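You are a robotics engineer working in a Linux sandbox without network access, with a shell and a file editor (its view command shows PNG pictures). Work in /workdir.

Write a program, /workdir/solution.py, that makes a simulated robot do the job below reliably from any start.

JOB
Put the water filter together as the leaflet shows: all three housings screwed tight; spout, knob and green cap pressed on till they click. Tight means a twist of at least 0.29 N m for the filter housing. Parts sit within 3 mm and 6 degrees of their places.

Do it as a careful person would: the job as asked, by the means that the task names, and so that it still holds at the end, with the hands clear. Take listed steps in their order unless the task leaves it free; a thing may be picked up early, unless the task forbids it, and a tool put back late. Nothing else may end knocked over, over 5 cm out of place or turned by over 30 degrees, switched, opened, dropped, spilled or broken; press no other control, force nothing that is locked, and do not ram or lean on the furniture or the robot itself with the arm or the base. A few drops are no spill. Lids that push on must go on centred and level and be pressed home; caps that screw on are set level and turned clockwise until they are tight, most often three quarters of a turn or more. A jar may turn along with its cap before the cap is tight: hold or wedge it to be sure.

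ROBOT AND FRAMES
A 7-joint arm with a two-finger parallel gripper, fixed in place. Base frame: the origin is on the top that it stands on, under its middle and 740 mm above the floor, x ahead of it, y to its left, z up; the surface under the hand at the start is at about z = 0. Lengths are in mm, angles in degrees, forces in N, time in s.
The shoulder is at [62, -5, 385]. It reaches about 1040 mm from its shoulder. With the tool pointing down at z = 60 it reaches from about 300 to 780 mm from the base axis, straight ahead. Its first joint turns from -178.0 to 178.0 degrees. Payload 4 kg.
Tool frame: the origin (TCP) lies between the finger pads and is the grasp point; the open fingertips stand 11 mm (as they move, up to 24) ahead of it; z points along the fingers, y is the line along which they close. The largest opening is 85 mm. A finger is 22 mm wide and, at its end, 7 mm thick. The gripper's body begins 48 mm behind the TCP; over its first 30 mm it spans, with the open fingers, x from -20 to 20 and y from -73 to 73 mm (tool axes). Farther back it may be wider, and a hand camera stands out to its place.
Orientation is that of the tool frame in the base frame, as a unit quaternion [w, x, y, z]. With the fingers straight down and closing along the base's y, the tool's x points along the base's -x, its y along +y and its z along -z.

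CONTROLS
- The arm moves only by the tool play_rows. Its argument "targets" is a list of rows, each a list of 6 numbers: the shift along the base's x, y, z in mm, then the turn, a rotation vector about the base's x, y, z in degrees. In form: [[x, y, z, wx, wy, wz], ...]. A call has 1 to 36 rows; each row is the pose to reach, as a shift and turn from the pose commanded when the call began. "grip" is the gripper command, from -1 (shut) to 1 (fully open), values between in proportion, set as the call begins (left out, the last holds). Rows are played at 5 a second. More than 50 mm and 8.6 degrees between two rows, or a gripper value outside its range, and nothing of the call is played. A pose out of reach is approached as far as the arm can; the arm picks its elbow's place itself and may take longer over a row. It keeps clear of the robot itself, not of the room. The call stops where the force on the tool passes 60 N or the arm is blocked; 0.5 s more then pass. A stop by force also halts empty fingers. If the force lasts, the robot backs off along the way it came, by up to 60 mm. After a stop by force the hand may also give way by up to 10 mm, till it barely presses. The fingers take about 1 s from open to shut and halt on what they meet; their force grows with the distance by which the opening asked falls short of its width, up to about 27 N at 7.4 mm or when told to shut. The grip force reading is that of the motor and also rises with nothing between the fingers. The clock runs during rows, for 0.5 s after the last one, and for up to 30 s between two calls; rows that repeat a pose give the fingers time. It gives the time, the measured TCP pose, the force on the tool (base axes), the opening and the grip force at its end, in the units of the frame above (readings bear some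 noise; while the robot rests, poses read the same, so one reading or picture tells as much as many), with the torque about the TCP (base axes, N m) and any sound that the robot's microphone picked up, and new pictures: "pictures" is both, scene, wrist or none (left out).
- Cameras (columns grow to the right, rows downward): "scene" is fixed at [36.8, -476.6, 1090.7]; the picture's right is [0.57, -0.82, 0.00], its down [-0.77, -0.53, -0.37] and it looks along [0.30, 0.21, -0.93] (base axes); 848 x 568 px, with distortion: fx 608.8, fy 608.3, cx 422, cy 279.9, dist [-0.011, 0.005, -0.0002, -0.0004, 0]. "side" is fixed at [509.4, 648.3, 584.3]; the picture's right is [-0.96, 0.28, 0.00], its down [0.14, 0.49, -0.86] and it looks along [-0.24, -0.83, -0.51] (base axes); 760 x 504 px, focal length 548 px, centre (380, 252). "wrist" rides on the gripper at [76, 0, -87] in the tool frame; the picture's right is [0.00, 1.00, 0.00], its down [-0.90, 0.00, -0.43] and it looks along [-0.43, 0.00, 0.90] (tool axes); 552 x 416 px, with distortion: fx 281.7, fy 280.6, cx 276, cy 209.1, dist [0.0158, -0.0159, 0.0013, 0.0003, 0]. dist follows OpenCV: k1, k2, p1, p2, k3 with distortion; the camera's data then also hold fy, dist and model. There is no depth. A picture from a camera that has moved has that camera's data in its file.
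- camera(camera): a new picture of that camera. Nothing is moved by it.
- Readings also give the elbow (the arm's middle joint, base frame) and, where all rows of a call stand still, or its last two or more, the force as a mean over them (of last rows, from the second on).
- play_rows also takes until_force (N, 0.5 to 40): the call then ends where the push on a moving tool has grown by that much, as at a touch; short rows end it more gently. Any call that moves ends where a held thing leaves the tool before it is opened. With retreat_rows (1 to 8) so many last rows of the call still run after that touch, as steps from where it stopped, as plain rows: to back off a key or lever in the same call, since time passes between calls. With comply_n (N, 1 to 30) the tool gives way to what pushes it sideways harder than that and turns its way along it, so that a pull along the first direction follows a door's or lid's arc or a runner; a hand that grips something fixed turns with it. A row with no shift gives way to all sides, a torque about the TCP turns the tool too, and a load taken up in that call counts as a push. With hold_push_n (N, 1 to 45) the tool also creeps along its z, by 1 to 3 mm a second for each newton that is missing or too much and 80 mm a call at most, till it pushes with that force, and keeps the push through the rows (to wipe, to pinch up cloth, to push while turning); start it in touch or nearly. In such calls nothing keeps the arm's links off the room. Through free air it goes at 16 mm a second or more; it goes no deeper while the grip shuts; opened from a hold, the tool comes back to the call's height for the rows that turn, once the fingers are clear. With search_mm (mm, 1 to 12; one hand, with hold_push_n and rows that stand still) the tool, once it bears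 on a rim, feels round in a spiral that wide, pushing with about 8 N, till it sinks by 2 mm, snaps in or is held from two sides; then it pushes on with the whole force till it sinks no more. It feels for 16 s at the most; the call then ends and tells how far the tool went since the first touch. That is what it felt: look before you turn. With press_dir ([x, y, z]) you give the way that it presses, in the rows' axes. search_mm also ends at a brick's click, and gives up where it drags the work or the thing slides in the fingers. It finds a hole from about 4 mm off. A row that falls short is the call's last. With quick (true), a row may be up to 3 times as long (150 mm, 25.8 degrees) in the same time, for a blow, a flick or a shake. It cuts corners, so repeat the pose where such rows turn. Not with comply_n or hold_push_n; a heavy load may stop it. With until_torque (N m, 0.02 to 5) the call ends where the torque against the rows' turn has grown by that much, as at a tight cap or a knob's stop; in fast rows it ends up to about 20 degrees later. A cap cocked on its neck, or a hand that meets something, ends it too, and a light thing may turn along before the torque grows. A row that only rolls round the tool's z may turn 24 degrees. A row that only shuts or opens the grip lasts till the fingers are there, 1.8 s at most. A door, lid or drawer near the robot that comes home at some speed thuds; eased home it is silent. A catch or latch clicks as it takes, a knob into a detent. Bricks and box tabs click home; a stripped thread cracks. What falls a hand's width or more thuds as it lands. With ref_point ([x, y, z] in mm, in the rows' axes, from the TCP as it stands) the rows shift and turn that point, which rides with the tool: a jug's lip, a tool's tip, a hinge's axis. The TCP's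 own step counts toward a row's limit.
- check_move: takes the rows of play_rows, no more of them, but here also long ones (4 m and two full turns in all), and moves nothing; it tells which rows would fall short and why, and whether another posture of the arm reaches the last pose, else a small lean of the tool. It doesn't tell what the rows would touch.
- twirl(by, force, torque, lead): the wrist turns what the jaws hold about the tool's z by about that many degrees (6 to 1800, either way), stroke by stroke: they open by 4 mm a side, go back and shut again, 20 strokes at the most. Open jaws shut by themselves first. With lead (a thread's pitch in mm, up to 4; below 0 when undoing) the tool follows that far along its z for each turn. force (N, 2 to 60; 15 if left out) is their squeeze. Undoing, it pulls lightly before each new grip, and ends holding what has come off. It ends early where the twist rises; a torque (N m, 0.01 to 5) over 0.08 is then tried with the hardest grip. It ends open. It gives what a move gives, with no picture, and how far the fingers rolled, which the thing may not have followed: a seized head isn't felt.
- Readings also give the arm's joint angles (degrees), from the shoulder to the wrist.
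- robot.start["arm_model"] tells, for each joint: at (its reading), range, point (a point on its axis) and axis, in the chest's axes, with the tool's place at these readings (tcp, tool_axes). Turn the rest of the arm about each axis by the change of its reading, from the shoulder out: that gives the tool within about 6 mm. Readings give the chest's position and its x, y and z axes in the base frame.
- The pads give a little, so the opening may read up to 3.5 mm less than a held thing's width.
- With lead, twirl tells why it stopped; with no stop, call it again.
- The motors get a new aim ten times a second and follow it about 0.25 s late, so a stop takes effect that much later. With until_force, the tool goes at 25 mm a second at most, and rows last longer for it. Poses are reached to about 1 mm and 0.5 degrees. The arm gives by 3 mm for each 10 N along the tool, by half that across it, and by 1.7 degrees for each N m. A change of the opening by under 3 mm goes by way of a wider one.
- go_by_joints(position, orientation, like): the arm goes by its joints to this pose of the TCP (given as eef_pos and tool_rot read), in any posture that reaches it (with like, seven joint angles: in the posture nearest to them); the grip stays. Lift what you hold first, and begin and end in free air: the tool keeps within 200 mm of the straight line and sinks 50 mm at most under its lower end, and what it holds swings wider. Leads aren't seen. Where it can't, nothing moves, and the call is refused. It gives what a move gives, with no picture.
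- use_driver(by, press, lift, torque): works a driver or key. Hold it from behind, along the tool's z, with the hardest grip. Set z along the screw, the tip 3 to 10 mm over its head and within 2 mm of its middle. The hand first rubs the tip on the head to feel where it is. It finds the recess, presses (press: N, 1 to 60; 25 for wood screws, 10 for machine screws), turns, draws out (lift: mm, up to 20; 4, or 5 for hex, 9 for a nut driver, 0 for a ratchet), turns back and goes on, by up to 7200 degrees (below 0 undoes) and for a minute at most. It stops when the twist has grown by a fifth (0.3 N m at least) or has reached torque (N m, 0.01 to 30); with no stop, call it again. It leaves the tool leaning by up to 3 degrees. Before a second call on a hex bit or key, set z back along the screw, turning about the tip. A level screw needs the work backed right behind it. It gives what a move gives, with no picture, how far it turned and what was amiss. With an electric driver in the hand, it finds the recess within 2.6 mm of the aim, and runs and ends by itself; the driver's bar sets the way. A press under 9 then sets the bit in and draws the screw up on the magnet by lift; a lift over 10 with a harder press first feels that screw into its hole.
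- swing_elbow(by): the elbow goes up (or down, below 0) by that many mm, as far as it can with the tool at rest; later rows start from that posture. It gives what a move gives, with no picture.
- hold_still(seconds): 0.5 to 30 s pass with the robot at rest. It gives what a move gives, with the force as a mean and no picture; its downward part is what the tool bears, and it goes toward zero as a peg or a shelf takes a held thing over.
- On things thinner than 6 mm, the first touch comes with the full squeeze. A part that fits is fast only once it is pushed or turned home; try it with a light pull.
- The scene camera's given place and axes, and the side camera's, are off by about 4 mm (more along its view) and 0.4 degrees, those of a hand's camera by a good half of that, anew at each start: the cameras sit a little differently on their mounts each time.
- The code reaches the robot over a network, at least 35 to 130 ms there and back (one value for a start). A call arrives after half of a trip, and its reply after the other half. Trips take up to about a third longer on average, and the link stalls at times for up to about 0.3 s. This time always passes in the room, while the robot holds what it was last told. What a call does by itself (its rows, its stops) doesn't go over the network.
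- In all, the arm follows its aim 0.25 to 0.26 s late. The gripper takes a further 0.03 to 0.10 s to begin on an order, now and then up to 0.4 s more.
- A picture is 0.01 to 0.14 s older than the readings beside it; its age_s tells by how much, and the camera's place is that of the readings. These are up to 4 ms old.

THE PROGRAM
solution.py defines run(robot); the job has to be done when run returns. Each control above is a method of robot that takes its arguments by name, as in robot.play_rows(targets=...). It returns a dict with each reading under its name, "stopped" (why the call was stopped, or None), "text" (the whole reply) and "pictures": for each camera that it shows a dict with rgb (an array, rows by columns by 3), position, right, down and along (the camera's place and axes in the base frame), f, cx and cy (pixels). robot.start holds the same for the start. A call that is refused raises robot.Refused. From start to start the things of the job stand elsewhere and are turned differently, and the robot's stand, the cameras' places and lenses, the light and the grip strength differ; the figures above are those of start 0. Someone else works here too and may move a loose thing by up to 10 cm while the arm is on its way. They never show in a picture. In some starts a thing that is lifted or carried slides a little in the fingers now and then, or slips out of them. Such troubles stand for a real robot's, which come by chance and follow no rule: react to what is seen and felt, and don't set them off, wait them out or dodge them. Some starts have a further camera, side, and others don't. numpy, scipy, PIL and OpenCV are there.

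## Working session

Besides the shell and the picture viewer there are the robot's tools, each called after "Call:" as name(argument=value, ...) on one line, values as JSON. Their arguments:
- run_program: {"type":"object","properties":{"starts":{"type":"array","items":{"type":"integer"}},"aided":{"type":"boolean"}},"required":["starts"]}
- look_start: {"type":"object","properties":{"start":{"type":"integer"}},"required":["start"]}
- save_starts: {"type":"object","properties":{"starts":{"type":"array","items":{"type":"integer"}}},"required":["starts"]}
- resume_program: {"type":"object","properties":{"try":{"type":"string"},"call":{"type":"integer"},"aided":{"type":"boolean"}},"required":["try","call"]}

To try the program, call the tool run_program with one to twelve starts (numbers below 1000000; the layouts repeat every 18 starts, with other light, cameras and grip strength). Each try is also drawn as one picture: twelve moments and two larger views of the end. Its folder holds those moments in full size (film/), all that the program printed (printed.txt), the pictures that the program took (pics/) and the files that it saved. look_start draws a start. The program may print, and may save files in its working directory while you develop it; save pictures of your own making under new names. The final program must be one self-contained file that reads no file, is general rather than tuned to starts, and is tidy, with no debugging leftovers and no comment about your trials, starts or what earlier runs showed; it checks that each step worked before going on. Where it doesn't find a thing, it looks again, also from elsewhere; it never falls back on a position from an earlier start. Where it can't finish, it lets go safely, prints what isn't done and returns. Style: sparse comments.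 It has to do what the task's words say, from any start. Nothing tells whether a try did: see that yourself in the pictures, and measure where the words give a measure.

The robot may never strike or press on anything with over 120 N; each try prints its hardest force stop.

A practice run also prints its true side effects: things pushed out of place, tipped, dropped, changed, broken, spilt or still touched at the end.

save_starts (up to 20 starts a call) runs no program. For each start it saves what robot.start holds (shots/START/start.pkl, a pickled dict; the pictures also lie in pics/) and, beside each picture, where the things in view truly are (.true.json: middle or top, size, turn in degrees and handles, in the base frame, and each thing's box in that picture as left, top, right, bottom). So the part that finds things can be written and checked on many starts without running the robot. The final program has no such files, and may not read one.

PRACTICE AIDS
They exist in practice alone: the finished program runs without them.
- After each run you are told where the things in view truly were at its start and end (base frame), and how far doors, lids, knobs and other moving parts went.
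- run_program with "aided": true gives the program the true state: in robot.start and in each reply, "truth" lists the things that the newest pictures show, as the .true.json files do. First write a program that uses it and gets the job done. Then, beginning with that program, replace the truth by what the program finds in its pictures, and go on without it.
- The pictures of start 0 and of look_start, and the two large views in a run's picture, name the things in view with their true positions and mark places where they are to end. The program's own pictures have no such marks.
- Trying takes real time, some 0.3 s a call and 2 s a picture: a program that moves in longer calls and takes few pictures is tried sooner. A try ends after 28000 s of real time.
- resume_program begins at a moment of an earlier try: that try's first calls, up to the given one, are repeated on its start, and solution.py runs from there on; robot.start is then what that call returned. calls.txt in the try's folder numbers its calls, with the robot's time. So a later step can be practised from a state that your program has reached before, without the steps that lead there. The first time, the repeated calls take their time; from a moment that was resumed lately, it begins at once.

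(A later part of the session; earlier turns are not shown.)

Call:
run_program(starts=[10811,10812,10814,10815,10816,10817], aided=false)

```text
start 10811: the program ran to its end; ended at 1270 s after 413 calls; force stops 0; side effects: none; picture: runs/046_start10811/film.png
truly, at the start (base frame, mm): water filter base middle [331.0, -187.0, 29.0], turned -90.0 degrees; sealing ring middle [219.0, 226.0, 14.0], turned -90.0 degrees; sediment cartridge middle [336.0, 82.0, 50.0], turned -140.0 degrees; cartridge stopper middle [123.0, 233.0, 8.0], turned -32.0 degrees; sealing ring middle [219.0, 145.0, 14.0], turned -90.0 degrees; carbon cartridge middle [453.0, -197.0, 46.0], turned -114.0 degrees; cartridge stopper middle [368.0, 230.0, 12.0], turned 96.0 degrees; sealing ring middle [219.0, 64.0, 14.0], turned -90.0 degrees; mineral cartridge middle [547.0, 72.0, 46.0], turned -64.0 degrees; cartridge stopper middle [287.0, 180.0, 12.0], turned 60.0 degrees; filter housing middle [386.0, -475.0, 64.0], turned 49.0 degrees; filter housing middle [111.0, -338.0, 60.0], turned -111.0 degrees; filter housing middle [248.0, -611.0, 64.0], turned 102.0 degrees; filter spout middle [305.0, -505.0, 74.0], turned -90.0 degrees; flow knob middle [175.0, -691.0, 10.0], turned 88.0 degrees; vent cap middle [188.0, -482.0, 11.0], turned -168.0 degrees
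truly, at the end (base frame, mm): water filter base middle [330.0, -187.0, 29.0], turned -90.0 degrees; sealing ring middle [335.0, -78.0, 42.0], turned -170.0 degrees; sediment cartridge middle [335.0, -79.0, 86.0], turned -170.0 degrees; sealing ring middle [335.0, -165.0, 42.0], turned -128.0 degrees; carbon cartridge middle [334.0, -165.0, 86.0], turned -113.0 degrees; cartridge stopper middle [336.0, -79.0, 133.0], turned 87.0 degrees; sealing ring middle [335.0, -251.0, 42.0], turned -141.0 degrees; mineral cartridge middle [335.0, -250.0, 86.0], turned -105.0 degrees; cartridge stopper middle [334.0, -250.0, 133.0], turned -99.0 degrees; filter housing middle [335.0, -79.0, 103.0], turned 27.0 degrees; filter housing middle [335.0, -165.0, 103.0], turned -62.0 degrees; filter housing middle [335.0, -251.0, 103.0], turned 121.0 degrees; filter spout middle [351.0, -340.0, 111.0], turned -90.0 degrees; flow knob middle [285.0, -309.0, 51.0], turned -162.0 degrees; vent cap middle [277.0, -121.0, 49.0], turned -156.0 degrees; water filter leaflet middle [590.0, -190.0, 133.0], turned -90.0 degrees
The water filter is put together.

start 10812: the program ran to its end; ended at 1221 s after 425 calls; force stops 0; side effects: none; picture: runs/046_start10812/film.png
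truly, at the start (base frame, mm): water filter base middle [361.0, -124.0, 29.0], turned -92.0 degrees; sealing ring middle [219.0, 276.0, 14.0], turned -90.0 degrees; sediment cartridge middle [561.0, 141.0, 46.0], turned -110.0 degrees; cartridge stopper middle [131.0, 344.0, 8.0], turned -107.0 degrees; sealing ring middle [219.0, 195.0, 14.0], turned -90.0 degrees; carbon cartridge middle [152.0, 18.0, 46.0], turned -135.0 degrees; cartridge stopper middle [335.0, 230.0, 12.0], turned 171.0 degrees; sealing ring middle [219.0, 114.0, 14.0], turned -90.0 degrees; mineral cartridge middle [428.0, 223.0, 50.0], turned 82.0 degrees; cartridge stopper middle [296.0, 303.0, 12.0], turned -138.0 degrees; filter housing middle [434.0, -633.0, 60.0], turned 158.0 degrees; filter housing middle [279.0, -674.0, 60.0], turned 116.0 degrees; filter housing middle [211.0, -441.0, 64.0], turned 95.0 degrees; filter spout middle [305.0, -455.0, 74.0], turned -90.0 degrees; flow knob middle [411.0, -507.0, 14.0], turned -111.0 degrees; vent cap middle [245.0, -314.0, 7.0], turned -120.0 degrees
truly, at the end (base frame, mm): water filter base middle [361.0, -123.0, 29.0], turned -92.0 degrees; sealing ring middle [368.0, -15.0, 42.0], turned -172.0 degrees; sediment cartridge middle [368.0, -16.0, 86.0], turned -161.0 degrees; cartridge stopper middle [369.0, -15.0, 133.0], turned 111.0 degrees; sealing ring middle [365.0, -101.0, 42.0], turned -131.0 degrees; carbon cartridge middle [366.0, -103.0, 86.0], turned 156.0 degrees; cartridge stopper middle [363.0, -188.0, 133.0], turned 159.0 degrees; sealing ring middle [363.0, -187.0, 42.0], turned -140.0 degrees; mineral cartridge middle [363.0, -187.0, 86.0], turned -40.0 degrees; cartridge stopper middle [366.0, -102.0, 133.0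], turned -140.0 degrees; filter housing middle [363.0, -188.0, 103.0], turned 130.0 degrees; filter housing middle [366.0, -102.0, 103.0], turned 107.0 degrees; filter housing middle [368.0, -16.0, 103.0], turned 93.0 degrees; filter spout middle [376.0, -277.0, 111.0], turned -92.0 degrees; flow knob middle [311.0, -244.0, 51.0], turned -146.0 degrees; vent cap middle [309.0, -57.0, 47.0], turned -52.0 degrees
Trying again, as the stopper is held awkwardly.
The water filter is put together.

start 10814: the program ran to its end; ended at 814 s after 369 calls; force stops 0; side effects: wf bung2 on the floor; picture: runs/046_start10814/film.png
truly, at the start (base frame, mm): water filter base middle [331.0, 352.0, 29.0], turned 90.0 degrees; sealing ring middle [219.0, 776.0, 14.0], turned -90.0 degrees; sediment cartridge middle [386.0, 678.0, 50.0], turned 176.0 degrees; cartridge stopper middle [278.0, 620.0, 12.0], turned 13.0 degrees; sealing ring middle [219.0, 695.0, 14.0], turned -90.0 degrees; carbon cartridge middle [445.0, 345.0, 46.0], turned 179.0 degrees; cartridge stopper middle [456.0, 561.0, 9.0], turned 97.0 degrees; sealing ring middle [219.0, 614.0, 14.0], turned -90.0 degrees; mineral cartridge middle [561.0, 685.0, 46.0], turned 20.0 degrees; cartridge stopper middle [414.0, 607.0, 12.0], turned -79.0 degrees; filter housing middle [460.0, 55.0, 64.0], turned -98.0 degrees; filter housing middle [283.0, -96.0, 64.0], turned 91.0 degrees; filter housing middle [467.0, -23.0, 64.0], turned 80.0 degrees; filter spout middle [332.0, 9.0, 74.0], turned -98.0 degrees; flow knob middle [363.0, -80.0, 14.0], turned -27.0 degrees; vent cap middle [223.0, 358.0, 7.0], turned 78.0 degrees
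truly, at the end (base frame, mm): water filter base middle [331.0, 352.0, 29.0], turned 90.0 degrees; sealing ring middle [326.0, 416.0, 42.0], turned -49.0 degrees; sediment cartridge middle [326.0, 244.0, 86.0], turned -125.0 degrees; cartridge stopper middle [326.0, 330.0, 133.0], turned -16.0 degrees; sealing ring middle [326.0, 244.0, 42.0], turned -31.0 degrees; carbon cartridge middle [325.0, 331.0, 86.0], turned 148.0 degrees; cartridge stopper middle [-516.0, 318.0, -727.0], turned 175.0 degrees; sealing ring middle [325.0, 330.0, 42.0], turned -129.0 degrees; mineral cartridge middle [327.0, 416.0, 86.0], turned 75.0 degrees; cartridge stopper middle [326.0, 245.0, 133.0], turned -149.0 degrees; filter housing middle [460.0, 55.0, 64.0], turned -98.0 degrees; filter housing middle [283.0, -96.0, 64.0], turned 91.0 degrees; filter housing middle [467.0, -23.0, 64.0], turned 80.0 degrees; filter spout middle [332.0, 9.0, 74.0], turned -98.0 degrees; flow knob middle [377.0, 474.0, 51.0], turned -27.0 degrees; vent cap middle [384.0, 287.0, 47.0], turned 2.0 degrees
Trying again, as a move ended early: the held thing left the tool; the commanded pose is now the measured one.
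Giving up, as the stopper was not found. Not fitted: stopper, housing, housing, housing, spout

start 10815: the program ran to its end; ended at 1245 s after 429 calls; force stops 0; side effects: none; picture: runs/046_start10815/film.png
truly, at the start (base frame, mm): water filter base middle [325.0, 384.0, 29.0], turned -91.0 degrees; sealing ring middle [219.0, 776.0, 14.0], turned -90.0 degrees; sediment cartridge middle [442.0, 490.0, 46.0], turned -121.0 degrees; cartridge stopper middle [299.0, 746.0, 12.0], turned 1.0 degrees; sealing ring middle [219.0, 695.0, 14.0], turned -90.0 degrees; carbon cartridge middle [375.0, 621.0, 50.0], turned -17.0 degrees; cartridge stopper middle [176.0, 384.0, 8.0], turned -166.0 degrees; sealing ring middle [219.0, 614.0, 14.0], turned -90.0 degrees; mineral cartridge middle [456.0, 742.0, 50.0], turned 5.0 degrees; cartridge stopper middle [292.0, 579.0, 13.0], turned -35.0 degrees; filter housing middle [425.0, 109.0, 64.0], turned -90.0 degrees; filter housing middle [462.0, -139.0, 60.0], turned 103.0 degrees; filter housing middle [294.0, -68.0, 64.0], turned 13.0 degrees; filter spout middle [305.0, 45.0, 74.0], turned -90.0 degrees; flow knob middle [143.0, 217.0, 10.0], turned -76.0 degrees; vent cap middle [358.0, 31.0, 11.0], turned -28.0 degrees
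truly, at the end (base frame, mm): water filter base middle [325.0, 382.0, 29.0], turned -91.0 degrees; sealing ring middle [327.0, 318.0, 42.0], turned -51.0 degrees; sediment cartridge middle [332.0, 490.0, 86.0], turned -122.0 degrees; cartridge stopper middle [328.0, 318.0, 133.0], turned -91.0 degrees; sealing ring middle [329.0, 404.0, 42.0], turned -37.0 degrees; carbon cartridge middle [329.0, 404.0, 86.0], turned -77.0 degrees; cartridge stopper middle [330.0, 405.0, 133.0], turned 159.0 degrees; sealing ring middle [331.0, 490.0, 42.0], turned -89.0 degrees; mineral cartridge middle [328.0, 319.0, 86.0], turned 23.0 degrees; cartridge stopper middle [332.0, 490.0, 133.0], turned -33.0 degrees; filter housing middle [332.0, 490.0, 103.0], turned -6.0 degrees; filter housing middle [330.0, 404.0, 103.0], turned 87.0 degrees; filter housing middle [328.0, 318.0, 103.0], turned -2.0 degrees; filter spout middle [342.0, 228.0, 111.0], turned -91.0 degrees; flow knob middle [277.0, 261.0, 51.0], turned -107.0 degrees; vent cap middle [273.0, 448.0, 47.0], turned -19.0 degrees
Trying again, as the ring is held awkwardly.
The water filter is put together.

start 10816: the program ran to its end; ended at 1405 s after 498 calls; force stops 0; side effects: none; picture: runs/046_start10816/film.png
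truly, at the start (base frame, mm): water filter base middle [508.0, 12.0, 29.0], turned -142.0 degrees; sealing ring middle [704.0, 393.0, 14.0], turned -135.0 degrees; sediment cartridge middle [875.0, 162.0, 46.0], turned -176.0 degrees; cartridge stopper middle [653.0, 229.0, 12.0], turned 0.0 degrees; sealing ring middle [646.0, 336.0, 14.0], turned -135.0 degrees; carbon cartridge middle [726.0, 289.0, 50.0], turned 21.0 degrees; cartridge stopper middle [606.0, 485.0, 8.0], turned 95.0 degrees; sealing ring middle [589.0, 279.0, 14.0], turned -135.0 degrees; mineral cartridge middle [804.0, 217.0, 50.0], turned -60.0 degrees; cartridge stopper middle [371.0, 210.0, 8.0], turned 118.0 degrees; filter housing middle [378.0, -224.0, 64.0], turned -135.0 degrees; filter housing middle [410.0, -471.0, 60.0], turned -140.0 degrees; filter housing middle [77.0, -307.0, 60.0], turned 111.0 degrees; filter spout middle [247.0, -184.0, 74.0], turned -135.0 degrees; flow knob middle [337.0, -153.0, 14.0], turned 165.0 degrees; vent cap middle [380.0, 84.0, 7.0], turned 43.0 degrees
truly, at the end (base frame, mm): water filter base middle [508.0, 12.0, 29.0], turned -142.0 degrees; sealing ring middle [459.0, -30.0, 42.0], turned -92.0 degrees; sediment cartridge middle [596.0, 75.0, 86.0], turned 131.0 degrees; cartridge stopper middle [459.0, -30.0, 133.0], turned 27.0 degrees; sealing ring middle [528.0, 22.0, 42.0], turned -109.0 degrees; carbon cartridge middle [528.0, 23.0, 86.0], turned 58.0 degrees; cartridge stopper middle [528.0, 22.0, 133.0], turned 2.0 degrees; sealing ring middle [595.0, 75.0, 42.0], turned -141.0 degrees; mineral cartridge middle [460.0, -31.0, 86.0], turned -23.0 degrees; cartridge stopper middle [596.0, 74.0, 133.0], turned 56.0 degrees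; filter housing middle [596.0, 75.0, 103.0], turned -140.0 degrees; filter housing middle [528.0, 22.0, 103.0], turned -159.0 degrees; filter housing middle [460.0, -30.0, 103.0], turned 165.0 degrees; filter spout middle [399.0, -97.0, 111.0], turned -142.0 degrees; flow knob middle [383.0, -26.0, 51.0], turned -157.0 degrees; vent cap middle [527.0, 94.0, 47.0], turned 59.0 degrees
Trying again, as a part slipped out of the fingers.
Trying again, as a part slipped out of the fingers.
The water filter is put together.

start 10817: the program ran to its end; ended at 1470 s after 502 calls; force stops 0; side effects: none; picture: runs/046_start10817/film.png
truly, at the start (base frame, mm): water filter base middle [282.0, -106.0, 29.0], turned -79.0 degrees; sealing ring middle [169.0, 326.0, 14.0], turned -90.0 degrees; sediment cartridge middle [351.0, 142.0, 50.0], turned 24.0 degrees; cartridge stopper middle [236.0, 277.0, 12.0], turned -117.0 degrees; sealing ring middle [169.0, 245.0, 14.0], turned -90.0 degrees; carbon cartridge middle [369.0, 303.0, 50.0], turned -7.0 degrees; cartridge stopper middle [472.0, 180.0, 8.0], turned 26.0 degrees; sealing ring middle [169.0, 164.0, 14.0], turned -90.0 degrees; mineral cartridge middle [61.0, 343.0, 46.0], turned 7.0 degrees; cartridge stopper middle [233.0, 329.0, 12.0], turned 30.0 degrees; filter housing middle [357.0, -380.0, 64.0], turned 19.0 degrees; filter housing middle [183.0, -620.0, 60.0], turned 152.0 degrees; filter housing middle [567.0, -368.0, 60.0], turned -178.0 degrees; filter spout middle [255.0, -405.0, 74.0], turned -90.0 degrees; flow knob middle [173.0, -353.0, 14.0], turned 91.0 degrees; vent cap middle [308.0, -487.0, 11.0], turned -88.0 degrees
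truly, at the end (base frame, mm): water filter base middle [324.0, -104.0, 29.0], turned -84.0 degrees; sealing ring middle [317.0, 4.0, 42.0], turned 126.0 degrees; sediment cartridge middle [318.0, 4.0, 86.0], turned -60.0 degrees; cartridge stopper middle [336.0, -167.0, 133.0], turned -171.0 degrees; sealing ring middle [326.0, -81.0, 42.0], turned 134.0 degrees; carbon cartridge middle [326.0, -82.0, 86.0], turned -81.0 degrees; cartridge stopper middle [326.0, -81.0, 133.0], turned -27.0 degrees; sealing ring middle [336.0, -166.0, 42.0], turned -162.0 degrees; mineral cartridge middle [336.0, -166.0, 86.0], turned -57.0 degrees; cartridge stopper middle [318.0, 4.0, 133.0], turned -33.0 degrees; filter housing middle [317.0, 4.0, 103.0], turned 34.0 degrees; filter housing middle [326.0, -81.0, 103.0], turned -77.0 degrees; filter housing middle [336.0, -167.0, 103.0], turned -120.0 degrees; filter spout middle [361.0, -254.0, 111.0], turned -84.0 degrees; flow knob middle [292.0, -230.0, 51.0], turned 148.0 degrees; vent cap middle [264.0, -45.0, 47.0], turned -51.0 degrees
Trying again, as the ring is held awkwardly.
Trying again, as a part slipped out of the fingers.
The water filter is put together.
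```

View /workdir/runs/046_start10814/film.png

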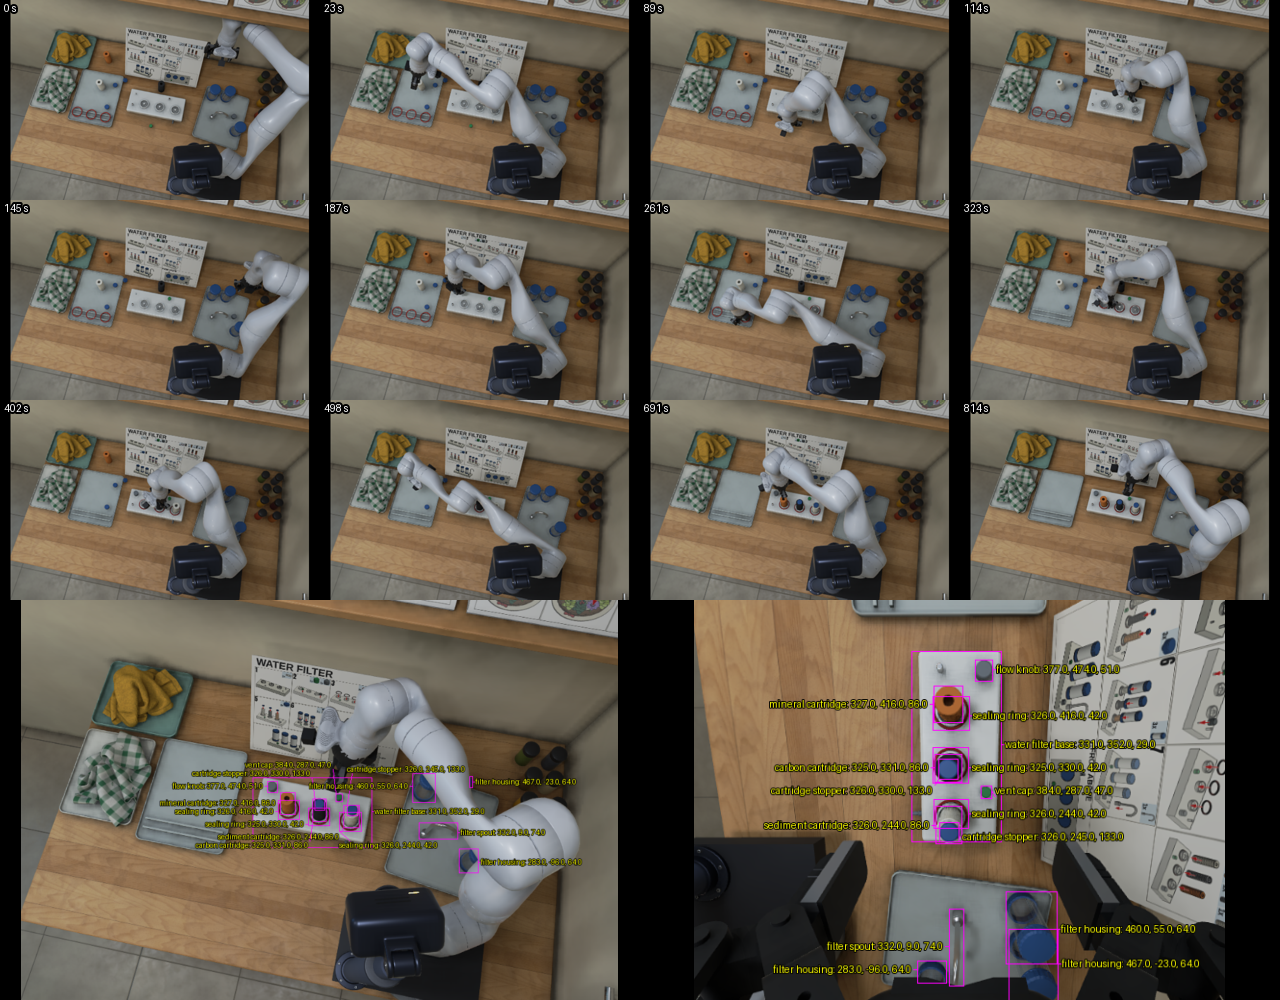

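```bash
cd /workdir && cat runs/046_start10814/printed.txt; wc -l runs/046_start10814/calls.txt; sed -n 235,369p runs/046_start10814/calls.txt | cut -c1-200; ls src; wc -l src/*
```

```text
Trying again, as a move ended early: the held thing left the tool; the commanded pose is now the measured one.
Giving up, as the stopper was not found. Not fitted: stopper, housing, housing, housing, spout
368 runs/046_start10814/calls.txt
235 502.0 s camera
236 505.5 s go_by_joints
237 505.6 s camera
238 507.6 s play_rows
239 511.8 s go_by_joints
240 511.8 s camera
241 512.6 s play_rows
242 514.4 s play_rows
243 517.0 s play_rows
244 519.6 s play_rows
245 522.1 s play_rows
246 524.7 s play_rows
247 526.1 s play_rows
248 527.3 s play_rows
249 530.1 s go_by_joints
250 532.7 s go_by_joints
251 533.8 s go_by_joints
252 533.9 s camera
253 537.3 s play_rows
254 539.9 s play_rows
255 543.0 s play_rows
256 545.5 s play_rows
257 546.7 s play_rows
258 547.9 s play_rows
259 547.9 s camera
260 555.7 s go_by_joints
261 558.0 s go_by_joints
262 560.1 s go_by_joints
263 560.2 s camera
264 572.9 s go_by_joints
265 573.0 s camera
266 577.2 s go_by_joints
267 577.3 s camera
268 582.3 s go_by_joints
269 582.4 s camera
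270 584.6 s play_rows
271 587.0 s go_by_joints
272 587.1 s camera
273 587.9 s play_rows
274 589.7 s play_rows
275 592.3 s play_rows
276 594.9 s play_rows
277 597.4 s play_rows
278 600.0 s play_rows
279 601.4 s play_rows
280 602.6 s play_rows
281 604.5 s go_by_joints
282 606.4 s go_by_joints
283 607.9 s go_by_joints
284 607.9 s camera
285 611.4 s play_rows
286 614.0 s play_rows
287 616.6 s play_rows
288 619.5 s play_rows
289 622.7 s play_rows
290 623.9 s play_rows
291 625.1 s play_rows
292 625.1 s camera
293 632.0 s go_by_joints
294 632.1 s camera
295 644.8 s go_by_joints
296 644.9 s camera
297 649.8 s go_by_joints
298 649.9 s camera
299 652.0 s go_by_joints
300 654.0 s go_by_joints
301 656.1 s go_by_joints
302 658.1 s go_by_joints
303 658.3 s camera
304 662.3 s play_rows
305 664.9 s go_by_joints
306 667.3 s go_by_joints
307 669.7 s go_by_joints
308 672.1 s go_by_joints
309 672.2 s camera
310 673.0 s play_rows
311 675.0 s play_rows
312 677.6 s play_rows
313 680.1 s play_rows
314 681.7 s play_rows
315 683.1 s play_rows
316 687.3 s go_by_joints
317 688.2 s go_by_joints
318 690.8 s hold_still
319 691.6 s play_rows
320 693.6 s play_rows
321 697.6 s go_by_joints
322 697.6 s camera
323 701.6 s go_by_joints
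324 701.7 s camera
325 707.2 s go_by_joints
326 707.2 s camera
327 718.3 s go_by_joints
328 718.4 s camera
329 725.0 s go_by_joints
330 725.0 s camera
331 734.9 s go_by_joints
332 735.0 s camera
333 737.9 s go_by_joints
334 738.1 s camera
335 741.9 s go_by_joints
336 742.0 s camera
337 745.4 s go_by_joints
338 748.7 s go_by_joints
339 748.8 s camera
340 753.6 s play_rows
341 753.6 s camera
342 758.1 s go_by_joints
343 758.2 s camera
344 761.2 s go_by_joints
345 761.3 s camera
346 763.4 s go_by_joints
347 763.5 s camera
348 767.0 s go_by_joints
349 767.1 s camera
350 770.7 s go_by_joints
351 770.8 s camera
352 781.0 s go_by_joints
353 781.0 s camera
354 783.4 s go_by_joints
355 785.9 s go_by_joints
356 786.0 s camera
357 788.2 s go_by_joints
358 789.6 s go_by_joints
359 789.7 s camera
360 792.2 s go_by_joints
361 794.8 s go_by_joints
362 794.8 s camera
363 796.6 s go_by_joints
364 796.7 s camera
365 809.7 s play_rows
366 812.2 s go_by_joints
367 813.7 s go_by_joints
368 813.8 s camera
10_head.py
20_arm.py
30_motion.py
40_room.py
50_view.py
60_parts.py
70_scene.py
80_look.py
90_job.py
   82 src/10_head.py
  177 src/20_arm.py
  147 src/30_motion.py
   22 src/40_room.py
  220 src/50_view.py
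   96 src/60_parts.py
  252 src/70_scene.py
  247 src/80_look.py
  592 src/90_job.py
 1835 total
```

```bash
cd /workdir && cat src/10_head.py src/30_motion.py src/40_room.py src/60_parts.py
```

```text
"""Puts the water filter together as its leaflet shows. Lengths in mm, angles in degrees."""
import collections
import contextlib
import copy
import re

import cv2
import numpy as np
from scipy.spatial.transform import Rotation

X, Y, Z = np.eye(3)
HERE = np.eye(4)


class Trouble(Exception):
    """A step that did not work."""


class NoWay(Trouble):
    """The arm cannot get there."""


class Hopeless(Exception):
    """Something that another try will not mend."""


# ---------------------------------------------------------------- poses

def unit(v):
    return v / np.maximum(np.linalg.norm(v, axis=-1, keepdims=True), 1e-9)


def shift(x=0.0, y=0.0, z=0.0):
    T = np.eye(4)
    T[:3, 3] = x, y, z
    return T


def turn(axis, angle=1.0):
    T = np.eye(4)
    T[:3, :3] = Rotation.from_rotvec(np.asarray(axis, float) * angle, degrees=True).as_matrix()
    return T


def apply(T, points):
    return np.asarray(points, float) @ T[:3, :3].T + T[:3, 3]


def inv(T):
    return np.linalg.inv(T)


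def rotvec(R):
    return Rotation.from_matrix(R).as_rotvec(degrees=True)


def wrap(angle):
    return (angle + 180) % 360 - 180


def heading(v):
    return np.degrees(np.arctan2(v[..., 1], v[..., 0]))


def angle_between(a, b):
    return np.degrees(np.arccos(np.clip(unit(a) @ unit(b), -1, 1)))


def lean_of(T):
    return angle_between(T[:3, 2], Z)


def pointing(yaw, tilt=0.0):
    """Tool pointing down, its camera behind it as seen along yaw, the fingers tilted forward."""
    return turn(Z, yaw) @ turn(Y, 180 - tilt)


def between(A, B, step=45.0, step_angle=8.0):
    """Poses on the straight way from A to B, without A."""
    d, w = B[:3, 3] - A[:3, 3], rotvec(B[:3, :3] @ A[:3, :3].T)
    n = int(max(np.linalg.norm(d) / step, np.linalg.norm(w) / step_angle)) + 1
    return [shift(*(A[:3, 3] + d * s)) @ turn(w, s) @ shift(*-A[:3, 3]) @ A for s in np.arange(1, n + 1) / n]


# ---------------------------------------------------------------- moving

class Mover:
    """Keeps track of the commanded pose and of the last sound of a catch, and finds ways through free air."""

    def __init__(self, robot):
        self.robot = robot
        self.arm = Arm(robot.start)
        self.sound = None
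        self.dice = np.random.default_rng(0)
        self.bias = np.zeros(3)
        self.note(robot.start)
        self.aim = self.pose
        self.opening = self.gap

    def note(self, reply):
        self.reply = reply
        self.stopped = reply['stopped'] or ('out of reach' if 'out of reach' in reply['text'] else '')
        w, *v = reply['tool_rot']
        self.pose = shift(*reply['eef_pos'] - self.bias)
        self.pose[:3, :3] = Rotation.from_quat([*v, w]).as_matrix()
        self.joints = np.array(reply['joint angles'], float)
        self.gap = reply['finger_gap']
        self.sound = [self.sound, *re.findall('snap|pop', str(reply.get('heard', '')))][-1]

    def play(self, poses, opening=None, **options):
        """One call. Tells whether all of its rows were played."""
        rows = [[*(T[:3, 3] - self.aim[:3, 3]), *rotvec(T[:3, :3] @ self.aim[:3, :3].T)] for T in poses]
        if opening is not None:
            self.opening = float(np.clip(opening, 0, 85))
            options['grip'] = self.opening / 42.5 - 1
        self.note(self.robot.play_rows(targets=np.round(rows, 3).tolist(), pictures='none', **options))
        if "row's line" in self.stopped:
            way = np.array([T for A, B in zip([self.aim] + poses, poses) for T in between(A, B, 0.2, 1)])
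            self.aim = way[np.linalg.norm(way[:, :3, 3] - self.pose[:3, 3], axis=1).argmin()]
        else:
            self.aim = self.pose if self.stopped else poses[-1]
        if 'left the tool' in self.stopped:
            raise Trouble('a part slipped out of the fingers')
        return not self.stopped

    def follow(self, poses, **options):
        for first in range(0, len(poses), 30):
            if not self.play(poses[first:first + 30], **options):
                raise Trouble(f'a move ended early: {self.stopped}')

    def line(self, T, step=30.0, **options):
        self.follow(between(self.aim, T, step), **options)

    def rise(self, height, step=20.0):
        self.line(shift(z=height) @ self.aim, step)

    def grip(self, opening):
        self.play([self.aim] * 2, opening)

    def touch(self, T, force, step):
        """Goes toward T until the push has grown by force. Tells whether it did."""
        poses = between(self.aim, T, step, 2)
        return not all(self.play(poses[k:k + 36], until_force=force) for k in range(0, len(poses), 36))

    def settle(self, T, within=0.5):
        """Circles in on T, so that no joint is left sticking short of it."""
        spiral = [shift(*r * np.array([np.cos(a), np.sin(a), 0.4 * np.sin(a / 2)])) @ T
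                  for a, r in zip(np.arange(8) * np.pi / 2, np.linspace(1.3, 0.2, 8))]
        for _ in range(4):
            if np.linalg.norm((self.pose - T)[:2, 3]) < within and np.linalg.norm(self.aim - T) < 0.01:
                return
            self.follow(between(self.aim, T, 4, 2) + spiral + [T])

    def swing(self, T, posture):
        x, y, z, w = Rotation.from_matrix(T[:3, :3]).as_quat()
        try:
            self.note(self.robot.go_by_joints(position=(T[:3, 3] + self.bias).tolist(),
                                              orientation=[w, x, y, z], like=posture.tolist()))
        except self.robot.Refused:
            poses = [self.aim]
            for via in [*self.arm.forward(joint_way([self.joints, posture], 8))[0][:-1], T]:
                poses += between(poses[-1], via)
            return self.follow(poses[1:])
        self.aim = self.pose if self.stopped else T
        if self.stopped:
            raise Trouble(f'a move ended early: {self.stopped}')

    def routes(self, goal, posture):
        """Postures to pass on the way to the goal, straight or over a height, the shortest route first."""
        arm = self.arm
        begin = arm.solve(self.aim, self.joints)[0][0]
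        raised = []
        for T, q in ((self.aim, begin), (goal, posture)):
            ups, spare = arm.solve([shift(z=height) @ T for height in (35, 80, 150)], q)
            raised.append([[]] + [[up] for up in ups[spare > -1]])
        middles = [[]]
        for lean, bend in ((30, 112), (16, 105), (8, 100), (22, 88), (0, 118)):
            over = [np.clip([q[0], lean, 0, bend, 0, 180 - lean - bend, q[6] + q[4] * np.cos(np.radians(q[5]))],
                            arm.low, arm.high) for q in (begin, posture)]
            middles += [over, [(over[0] + over[1]) / 2]]
        return sorted((np.array([begin, *a, *middle, *b, posture]) for a in raised[0] for b in raised[1]
                       for middle in middles), key=lambda q: (np.abs(np.diff(q, axis=0)).max(1) + 15).sum())

    def plan(self, goal, posture, spheres, solids):
        """The first route that keeps clear, or else the best one, bent until it does."""
        arm, routes = self.arm, self.routes(goal, posture)

        def room(q):
            return np.minimum(room_to_spare(spheres, arm.forward(q)[0], solids + ROBOT_BODY), arm.room(q, solids))

        def lack(route):
            way = joint_way(route, 2)
            at = arm.forward(way)[0][:, :3, 3]
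            wanted = np.minimum(*(end - 1 + 0.1 * np.linalg.norm(at - T[:3, 3], axis=1)
                                  for end, T in zip(ends, (self.aim, goal))))
            lacks = np.maximum(np.minimum(wanted, 20) - room(way), 0)
            return lacks.max() + lacks.sum() / 20

        ends, lacks = room(routes[0][[0, -1]]), []
        for route in routes:
            lacks.append(lack(route))
            if lacks[-1] == 0:
                return route
        best, least = routes[np.argmin(lacks)], min(lacks)
        for _ in range(250):
            if least < 2:
                break
            route, k = best.copy(), self.dice.integers(1, len(best))
            if len(best) < 7 and (k == len(best) - 1 or self.dice.random() < 0.2):
                route = np.insert(best, k, (best[k - 1] + best[k]) / 2, 0)
            k = min(k, len(route) - 2)
            route[k] = np.clip(route[k] + self.dice.normal(0, 1, 7) * self.dice.uniform(2, 12), arm.low, arm.high)
            if route[k, 3] > 14 and (less := lack(route)) < least - 0.2:
                best, least = route, less
        if least > 9:
            raise NoWay('there is no free way')
        return best

    def travel(self, goal, posture, spheres, solids):
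        stops = joint_way(self.plan(goal, posture, spheres, solids), [70, 40, 90, 60, 400, 90, 400])
        for q in stops[:-1]:
            self.swing(self.arm.forward(q)[0][0], q)
        self.swing(goal, posture)


def joint_way(postures, step):
    """Postures on the straight joint moves from one to the next, without the first."""
    counts = (np.abs(np.diff(postures, axis=0)) / step).max(1).astype(int) + 1
    return np.vstack([np.linspace(a, b, n + 1)[1:] for a, b, n in zip(postures, postures[1:], counts)])


# ---------------------------------------------------------------- the counter

def furniture(F):
    """What stands around the work, in the frame of the ring rack: x toward the back wall."""
    return {
        'counter': Solid(F, (-2000, -2000, -100), (2000, 2000, 0)),
        'back wall': Solid(F, (478, -2000, 0), (600, 2000, 2000)),
        'side wall': Solid(F, (-2000, -1200, 0), (2000, -1025, 2000)),
        'towel': Solid(F, (-800, -1200, 50), (-190, -935, 450)),
        'shelf': Solid(F, (225, -2000, 700), (600, 2000, 2000)),
        'leaflet': Solid(F @ shift(273) @ turn(Y, 27.5), (0, -548, 0), (6, -116, 306)),
        'easel': Solid(F, (380, -548, 0), (480, -116, 200)),
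        'easel foot': Solid(F, (280, -548, 0), (480, -116, 6)),
        'first jar': post(F @ shift(171, -907), 24, 0, 91),
        'front jars': Solid(F, (219, -945, 0), (415, -885, 91)),
        'back jars': Solid(F, (146, -1030, 0), (415, -945, 91)),
        'green tray': Solid(F, (258, 92, 0), (480, 375, 30)),
        'yellow cloth': Solid(F, (270, 120, 0), (480, 345, 80)),
        'white tray': Solid(F, (-25, 135, 0), (250, 362, 55)),
    }


# ---------------------------------------------------------------- the parts

def drum(radius, low, high, rounding=1.0):
    edge = rounding * np.array([(0, 1), (0.3, 0.3), (1, 0)])
    return np.vstack([circle(radius - inset, z, 36) for inset, depth in edge for z in (low + depth, high - depth)])


def rounded_box(length, width, radius, levels):
    """Points round a box with round corners; levels are pairs of a height and an inset."""
    rims = [apply(turn(Z, 7.5), circle(radius - inset, z, 24)) for z, inset in levels]
    return np.vstack([rim + np.sign(rim) * [length / 2 - radius, width / 2 - radius, 0] for rim in rims])


def grey(u, v):
    return ramp(np.hypot(u, v), 0.3, 0.18)


def blue(u, v, w):
    return ramp(v - u, 0.25, 0.45)


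class Kind(Shape):
    """A kind of part, in a frame at its foot.

    drums: radius, foot and top of the cylinders that it fills; mark: a point that shows its colour when it stands;
    falls: the leans at which it can rest after a fall; grips: a height on its axis, how far the fingertips pass it
    and, for a grip with the corner of the pads, how far that point is from their middle.
    """

    def __init__(self, name, pieces, colour, drums, mark, falls, grips, depth=4.0):
        super().__init__(pieces, [post(HERE, r - 2, low + 1.5, high - 4) for r, low, high in drums], depth, colour)
        self.name, self.mark, self.falls, self.grips = name, np.array(mark, float), falls, grips
        self.blocks = [post(HERE, *size) for size in drums]
        self.radius, self.height = max(size[0] for size in drums), max(size[2] for size in drums)
        self.width, self.doubt, self.leans = 2 * self.radius, 0.15, (0,)
        self.points = np.vstack([circle(r, z, 12) for r, low, high in drums
                                 for z in np.linspace(low, high, int((high - low) / 20) + 2)])


def cartridge(name, channel, colour):
    return Kind(f'{name} cartridge',
                [Hull(drum(18, 0, 90.2, 0.5), channel), Disc((0, 0, 90.2), 6.6, DARK), Disc((0, 0, 0), 6.6, DARK, -1)],
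                colour, [(17.5, 0, 92)], (12, 0, 92), (0, 90), [(70, 10), (58, 8), (80, 8), (34, 8), (12, 8)])


CAP = Kind('vent cap', [Hull(drum(8.4, 0, 14.8), GREEN)], lambda u, v, w: ramp(-u - v, 0.3, 0.55),
           [(9, 0, 14.5)], (0, 0, 8), (0, 90), [(9, 5), (9.5, 3), (9.5, 1), (5, 3), (8, 4, 6)], 3.5)
KNOB = Kind('knob', [Hull(drum(13, 0.5, 18), ANY), Disc((0, 0, 18), 12.3, ANY), Disc((0, 0, 0), 12.6, ANY, -1)],
            lambda u, v, w: grey(u, v), [(13, 0, 20)], (0, 0, 11), (0, 90),
            [(11, 7), (12, 4), (14, 2), (7, 4), (10, 4, 6)])
RING = Kind('ring', [Tube(circle(26.4, 2), 2, RED)], lambda u, v, w: ramp(u + v, 0.12, 0.3),
            [(29, 0, 4)], (27, 0, 2), (0,), [(2, 4), (2, 1.5), (2, 1.5, 8.5)], 2.0)
RING.cores = []
SEDIMENT = cartridge('sediment', ANY, lambda u, v, w: grey(u, v) * ramp(w, -0.6, -0.3))
CARBON = cartridge('carbon', DARK, lambda u, v, w: grey(u / 1.5, v / 1.5) * ramp(w, -0.4, -0.7))
MINERAL = cartridge('mineral', ORANGE, lambda u, v, w: ramp(u - v, 0.7, 0.95))
CARTRIDGES = (SEDIMENT, CARBON, MINERAL)
STOPPER = Kind('stopper', [Hull(drum(12.5, 6, 16.1, 1.5), BLUE), Hull(drum(5.7, 0, 6.5), BLUE)], blue,
               [(13, 6.5, 16.5), (5.7, 0, 8)], (0, 0, 11.5), (0, 41, 90, 180),
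               [(11.5, 3.5), (12.5, 2), (13, 0.5), (11, 3.5, 7)])
STOPPER.leans = (0, 41)
HOUSING = Kind('housing', [Hull(drum(28.4, 98, 116.2, 1.4), BLUE), Hull(drum(28.6, 0, 21.5), BLUE)], blue,
               [(29, 0, 119)], (0, 0, 112), (0, 90, 180), [(110, 11), (88, 11), (12, 11)], 2.5)
HOUSING.cores = [post(HERE, 27, 99.5, 114.5)]

SPOUT_LINE = np.array([(0, 0, z) for z in np.arange(34, 105, 2.5)]
                      + [(30 - 30 * np.cos(a), 0, 105 + 30 * np.sin(a)) for a in np.linspace(0, np.pi, 36)]
                      + [(60, 0, z) for z in np.arange(102.5, 90, -2.5)])
SPOUT = Kind('spout', [Tube(SPOUT_LINE, 5.1, ANY), Hull(drum(10.5, 0, 30), ANY)], None,
             [(10.5, 0, 30), (5.5, 30, 112)], (0, 0, 15), (90, -90), [(102, 10), (78, 3), (58, 4), (44, 4)], 3.0)
SPOUT.blocks += [Solid(HERE, (0, -5.5, 105), (65, 5.5, 141)), post(shift(60), 6, 88, 110)]
SPOUT.cores += [Solid(shift(*point), (-3, -3, -3), (3, 3, 3)) for point in SPOUT_LINE[32::3]]
SPOUT.points = np.vstack([SPOUT.points, SPOUT_LINE[28::5]])
SPOUT.height, SPOUT.width = 141, 10.5
SEDIMENT.doubt = KNOB.doubt = SPOUT.doubt = 0.35

NECKS = [(-108, 14), (-22, 14), (64, 14)]
DECK = 40.0
NECK = Kind('neck', [Disc((0, 0, 12.2), 20.4, DARK)], None, [(25.5, 0, 12)], (0, 0, 12), (0,), [(9, 5), (9, 2.5)])
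NECK.cores = []
BASE = Shape([Hull(rounded_box(310, 130, 7.5, [(0, 5), (2.2, 2.2), (7.5, 0), (32.5, 0), (35.4, 0.6), (37.8, 2.2),
                                               (39.4, 4.6), (40, 7.4)]), PALE)]
             + [Disc((*neck, 52), 20.4, DARK) for neck in NECKS], depth=5.0)
BASE_BLOCKS = [Solid(HERE, (-155, -65, 0), (155, 65, DECK)), Solid(HERE, (-114, 60, 10), (-102, 85, 30)),
               post(shift(126, 30), 5, DECK, 58), post(shift(122, -36), 3, DECK, 50),
               post(shift(-65, -44), 5, DECK, 49),
               *(post(shift(*neck), *size) for neck in NECKS for size in ((24.5, DECK, 52), (5.5, DECK, 58)))]

TRAY = Shape([Hull(rounded_box(311.5, 251.5, 18, [(0, 12), (10, 0), (12, 1)]), PALE)], depth=5.0)
TRAY_FLOOR = Solid(HERE, (-150, -120, 0), (150, 120, 4))
TRAY_RIMS = [Solid(turn(Z, yaw), (x - 8, -y, 0), (x, y, 13))
             for yaw, x, y in ((0, 156, 126), (180, 156, 126), (90, 126, 156), (270, 126, 156))]
RAILS = [Solid(HERE, (x - 2.5, -113, 0), (x + 2.5, 113, 12)) for x in (-116.5, -92.5)]
RACK = shift(-104.5)
```

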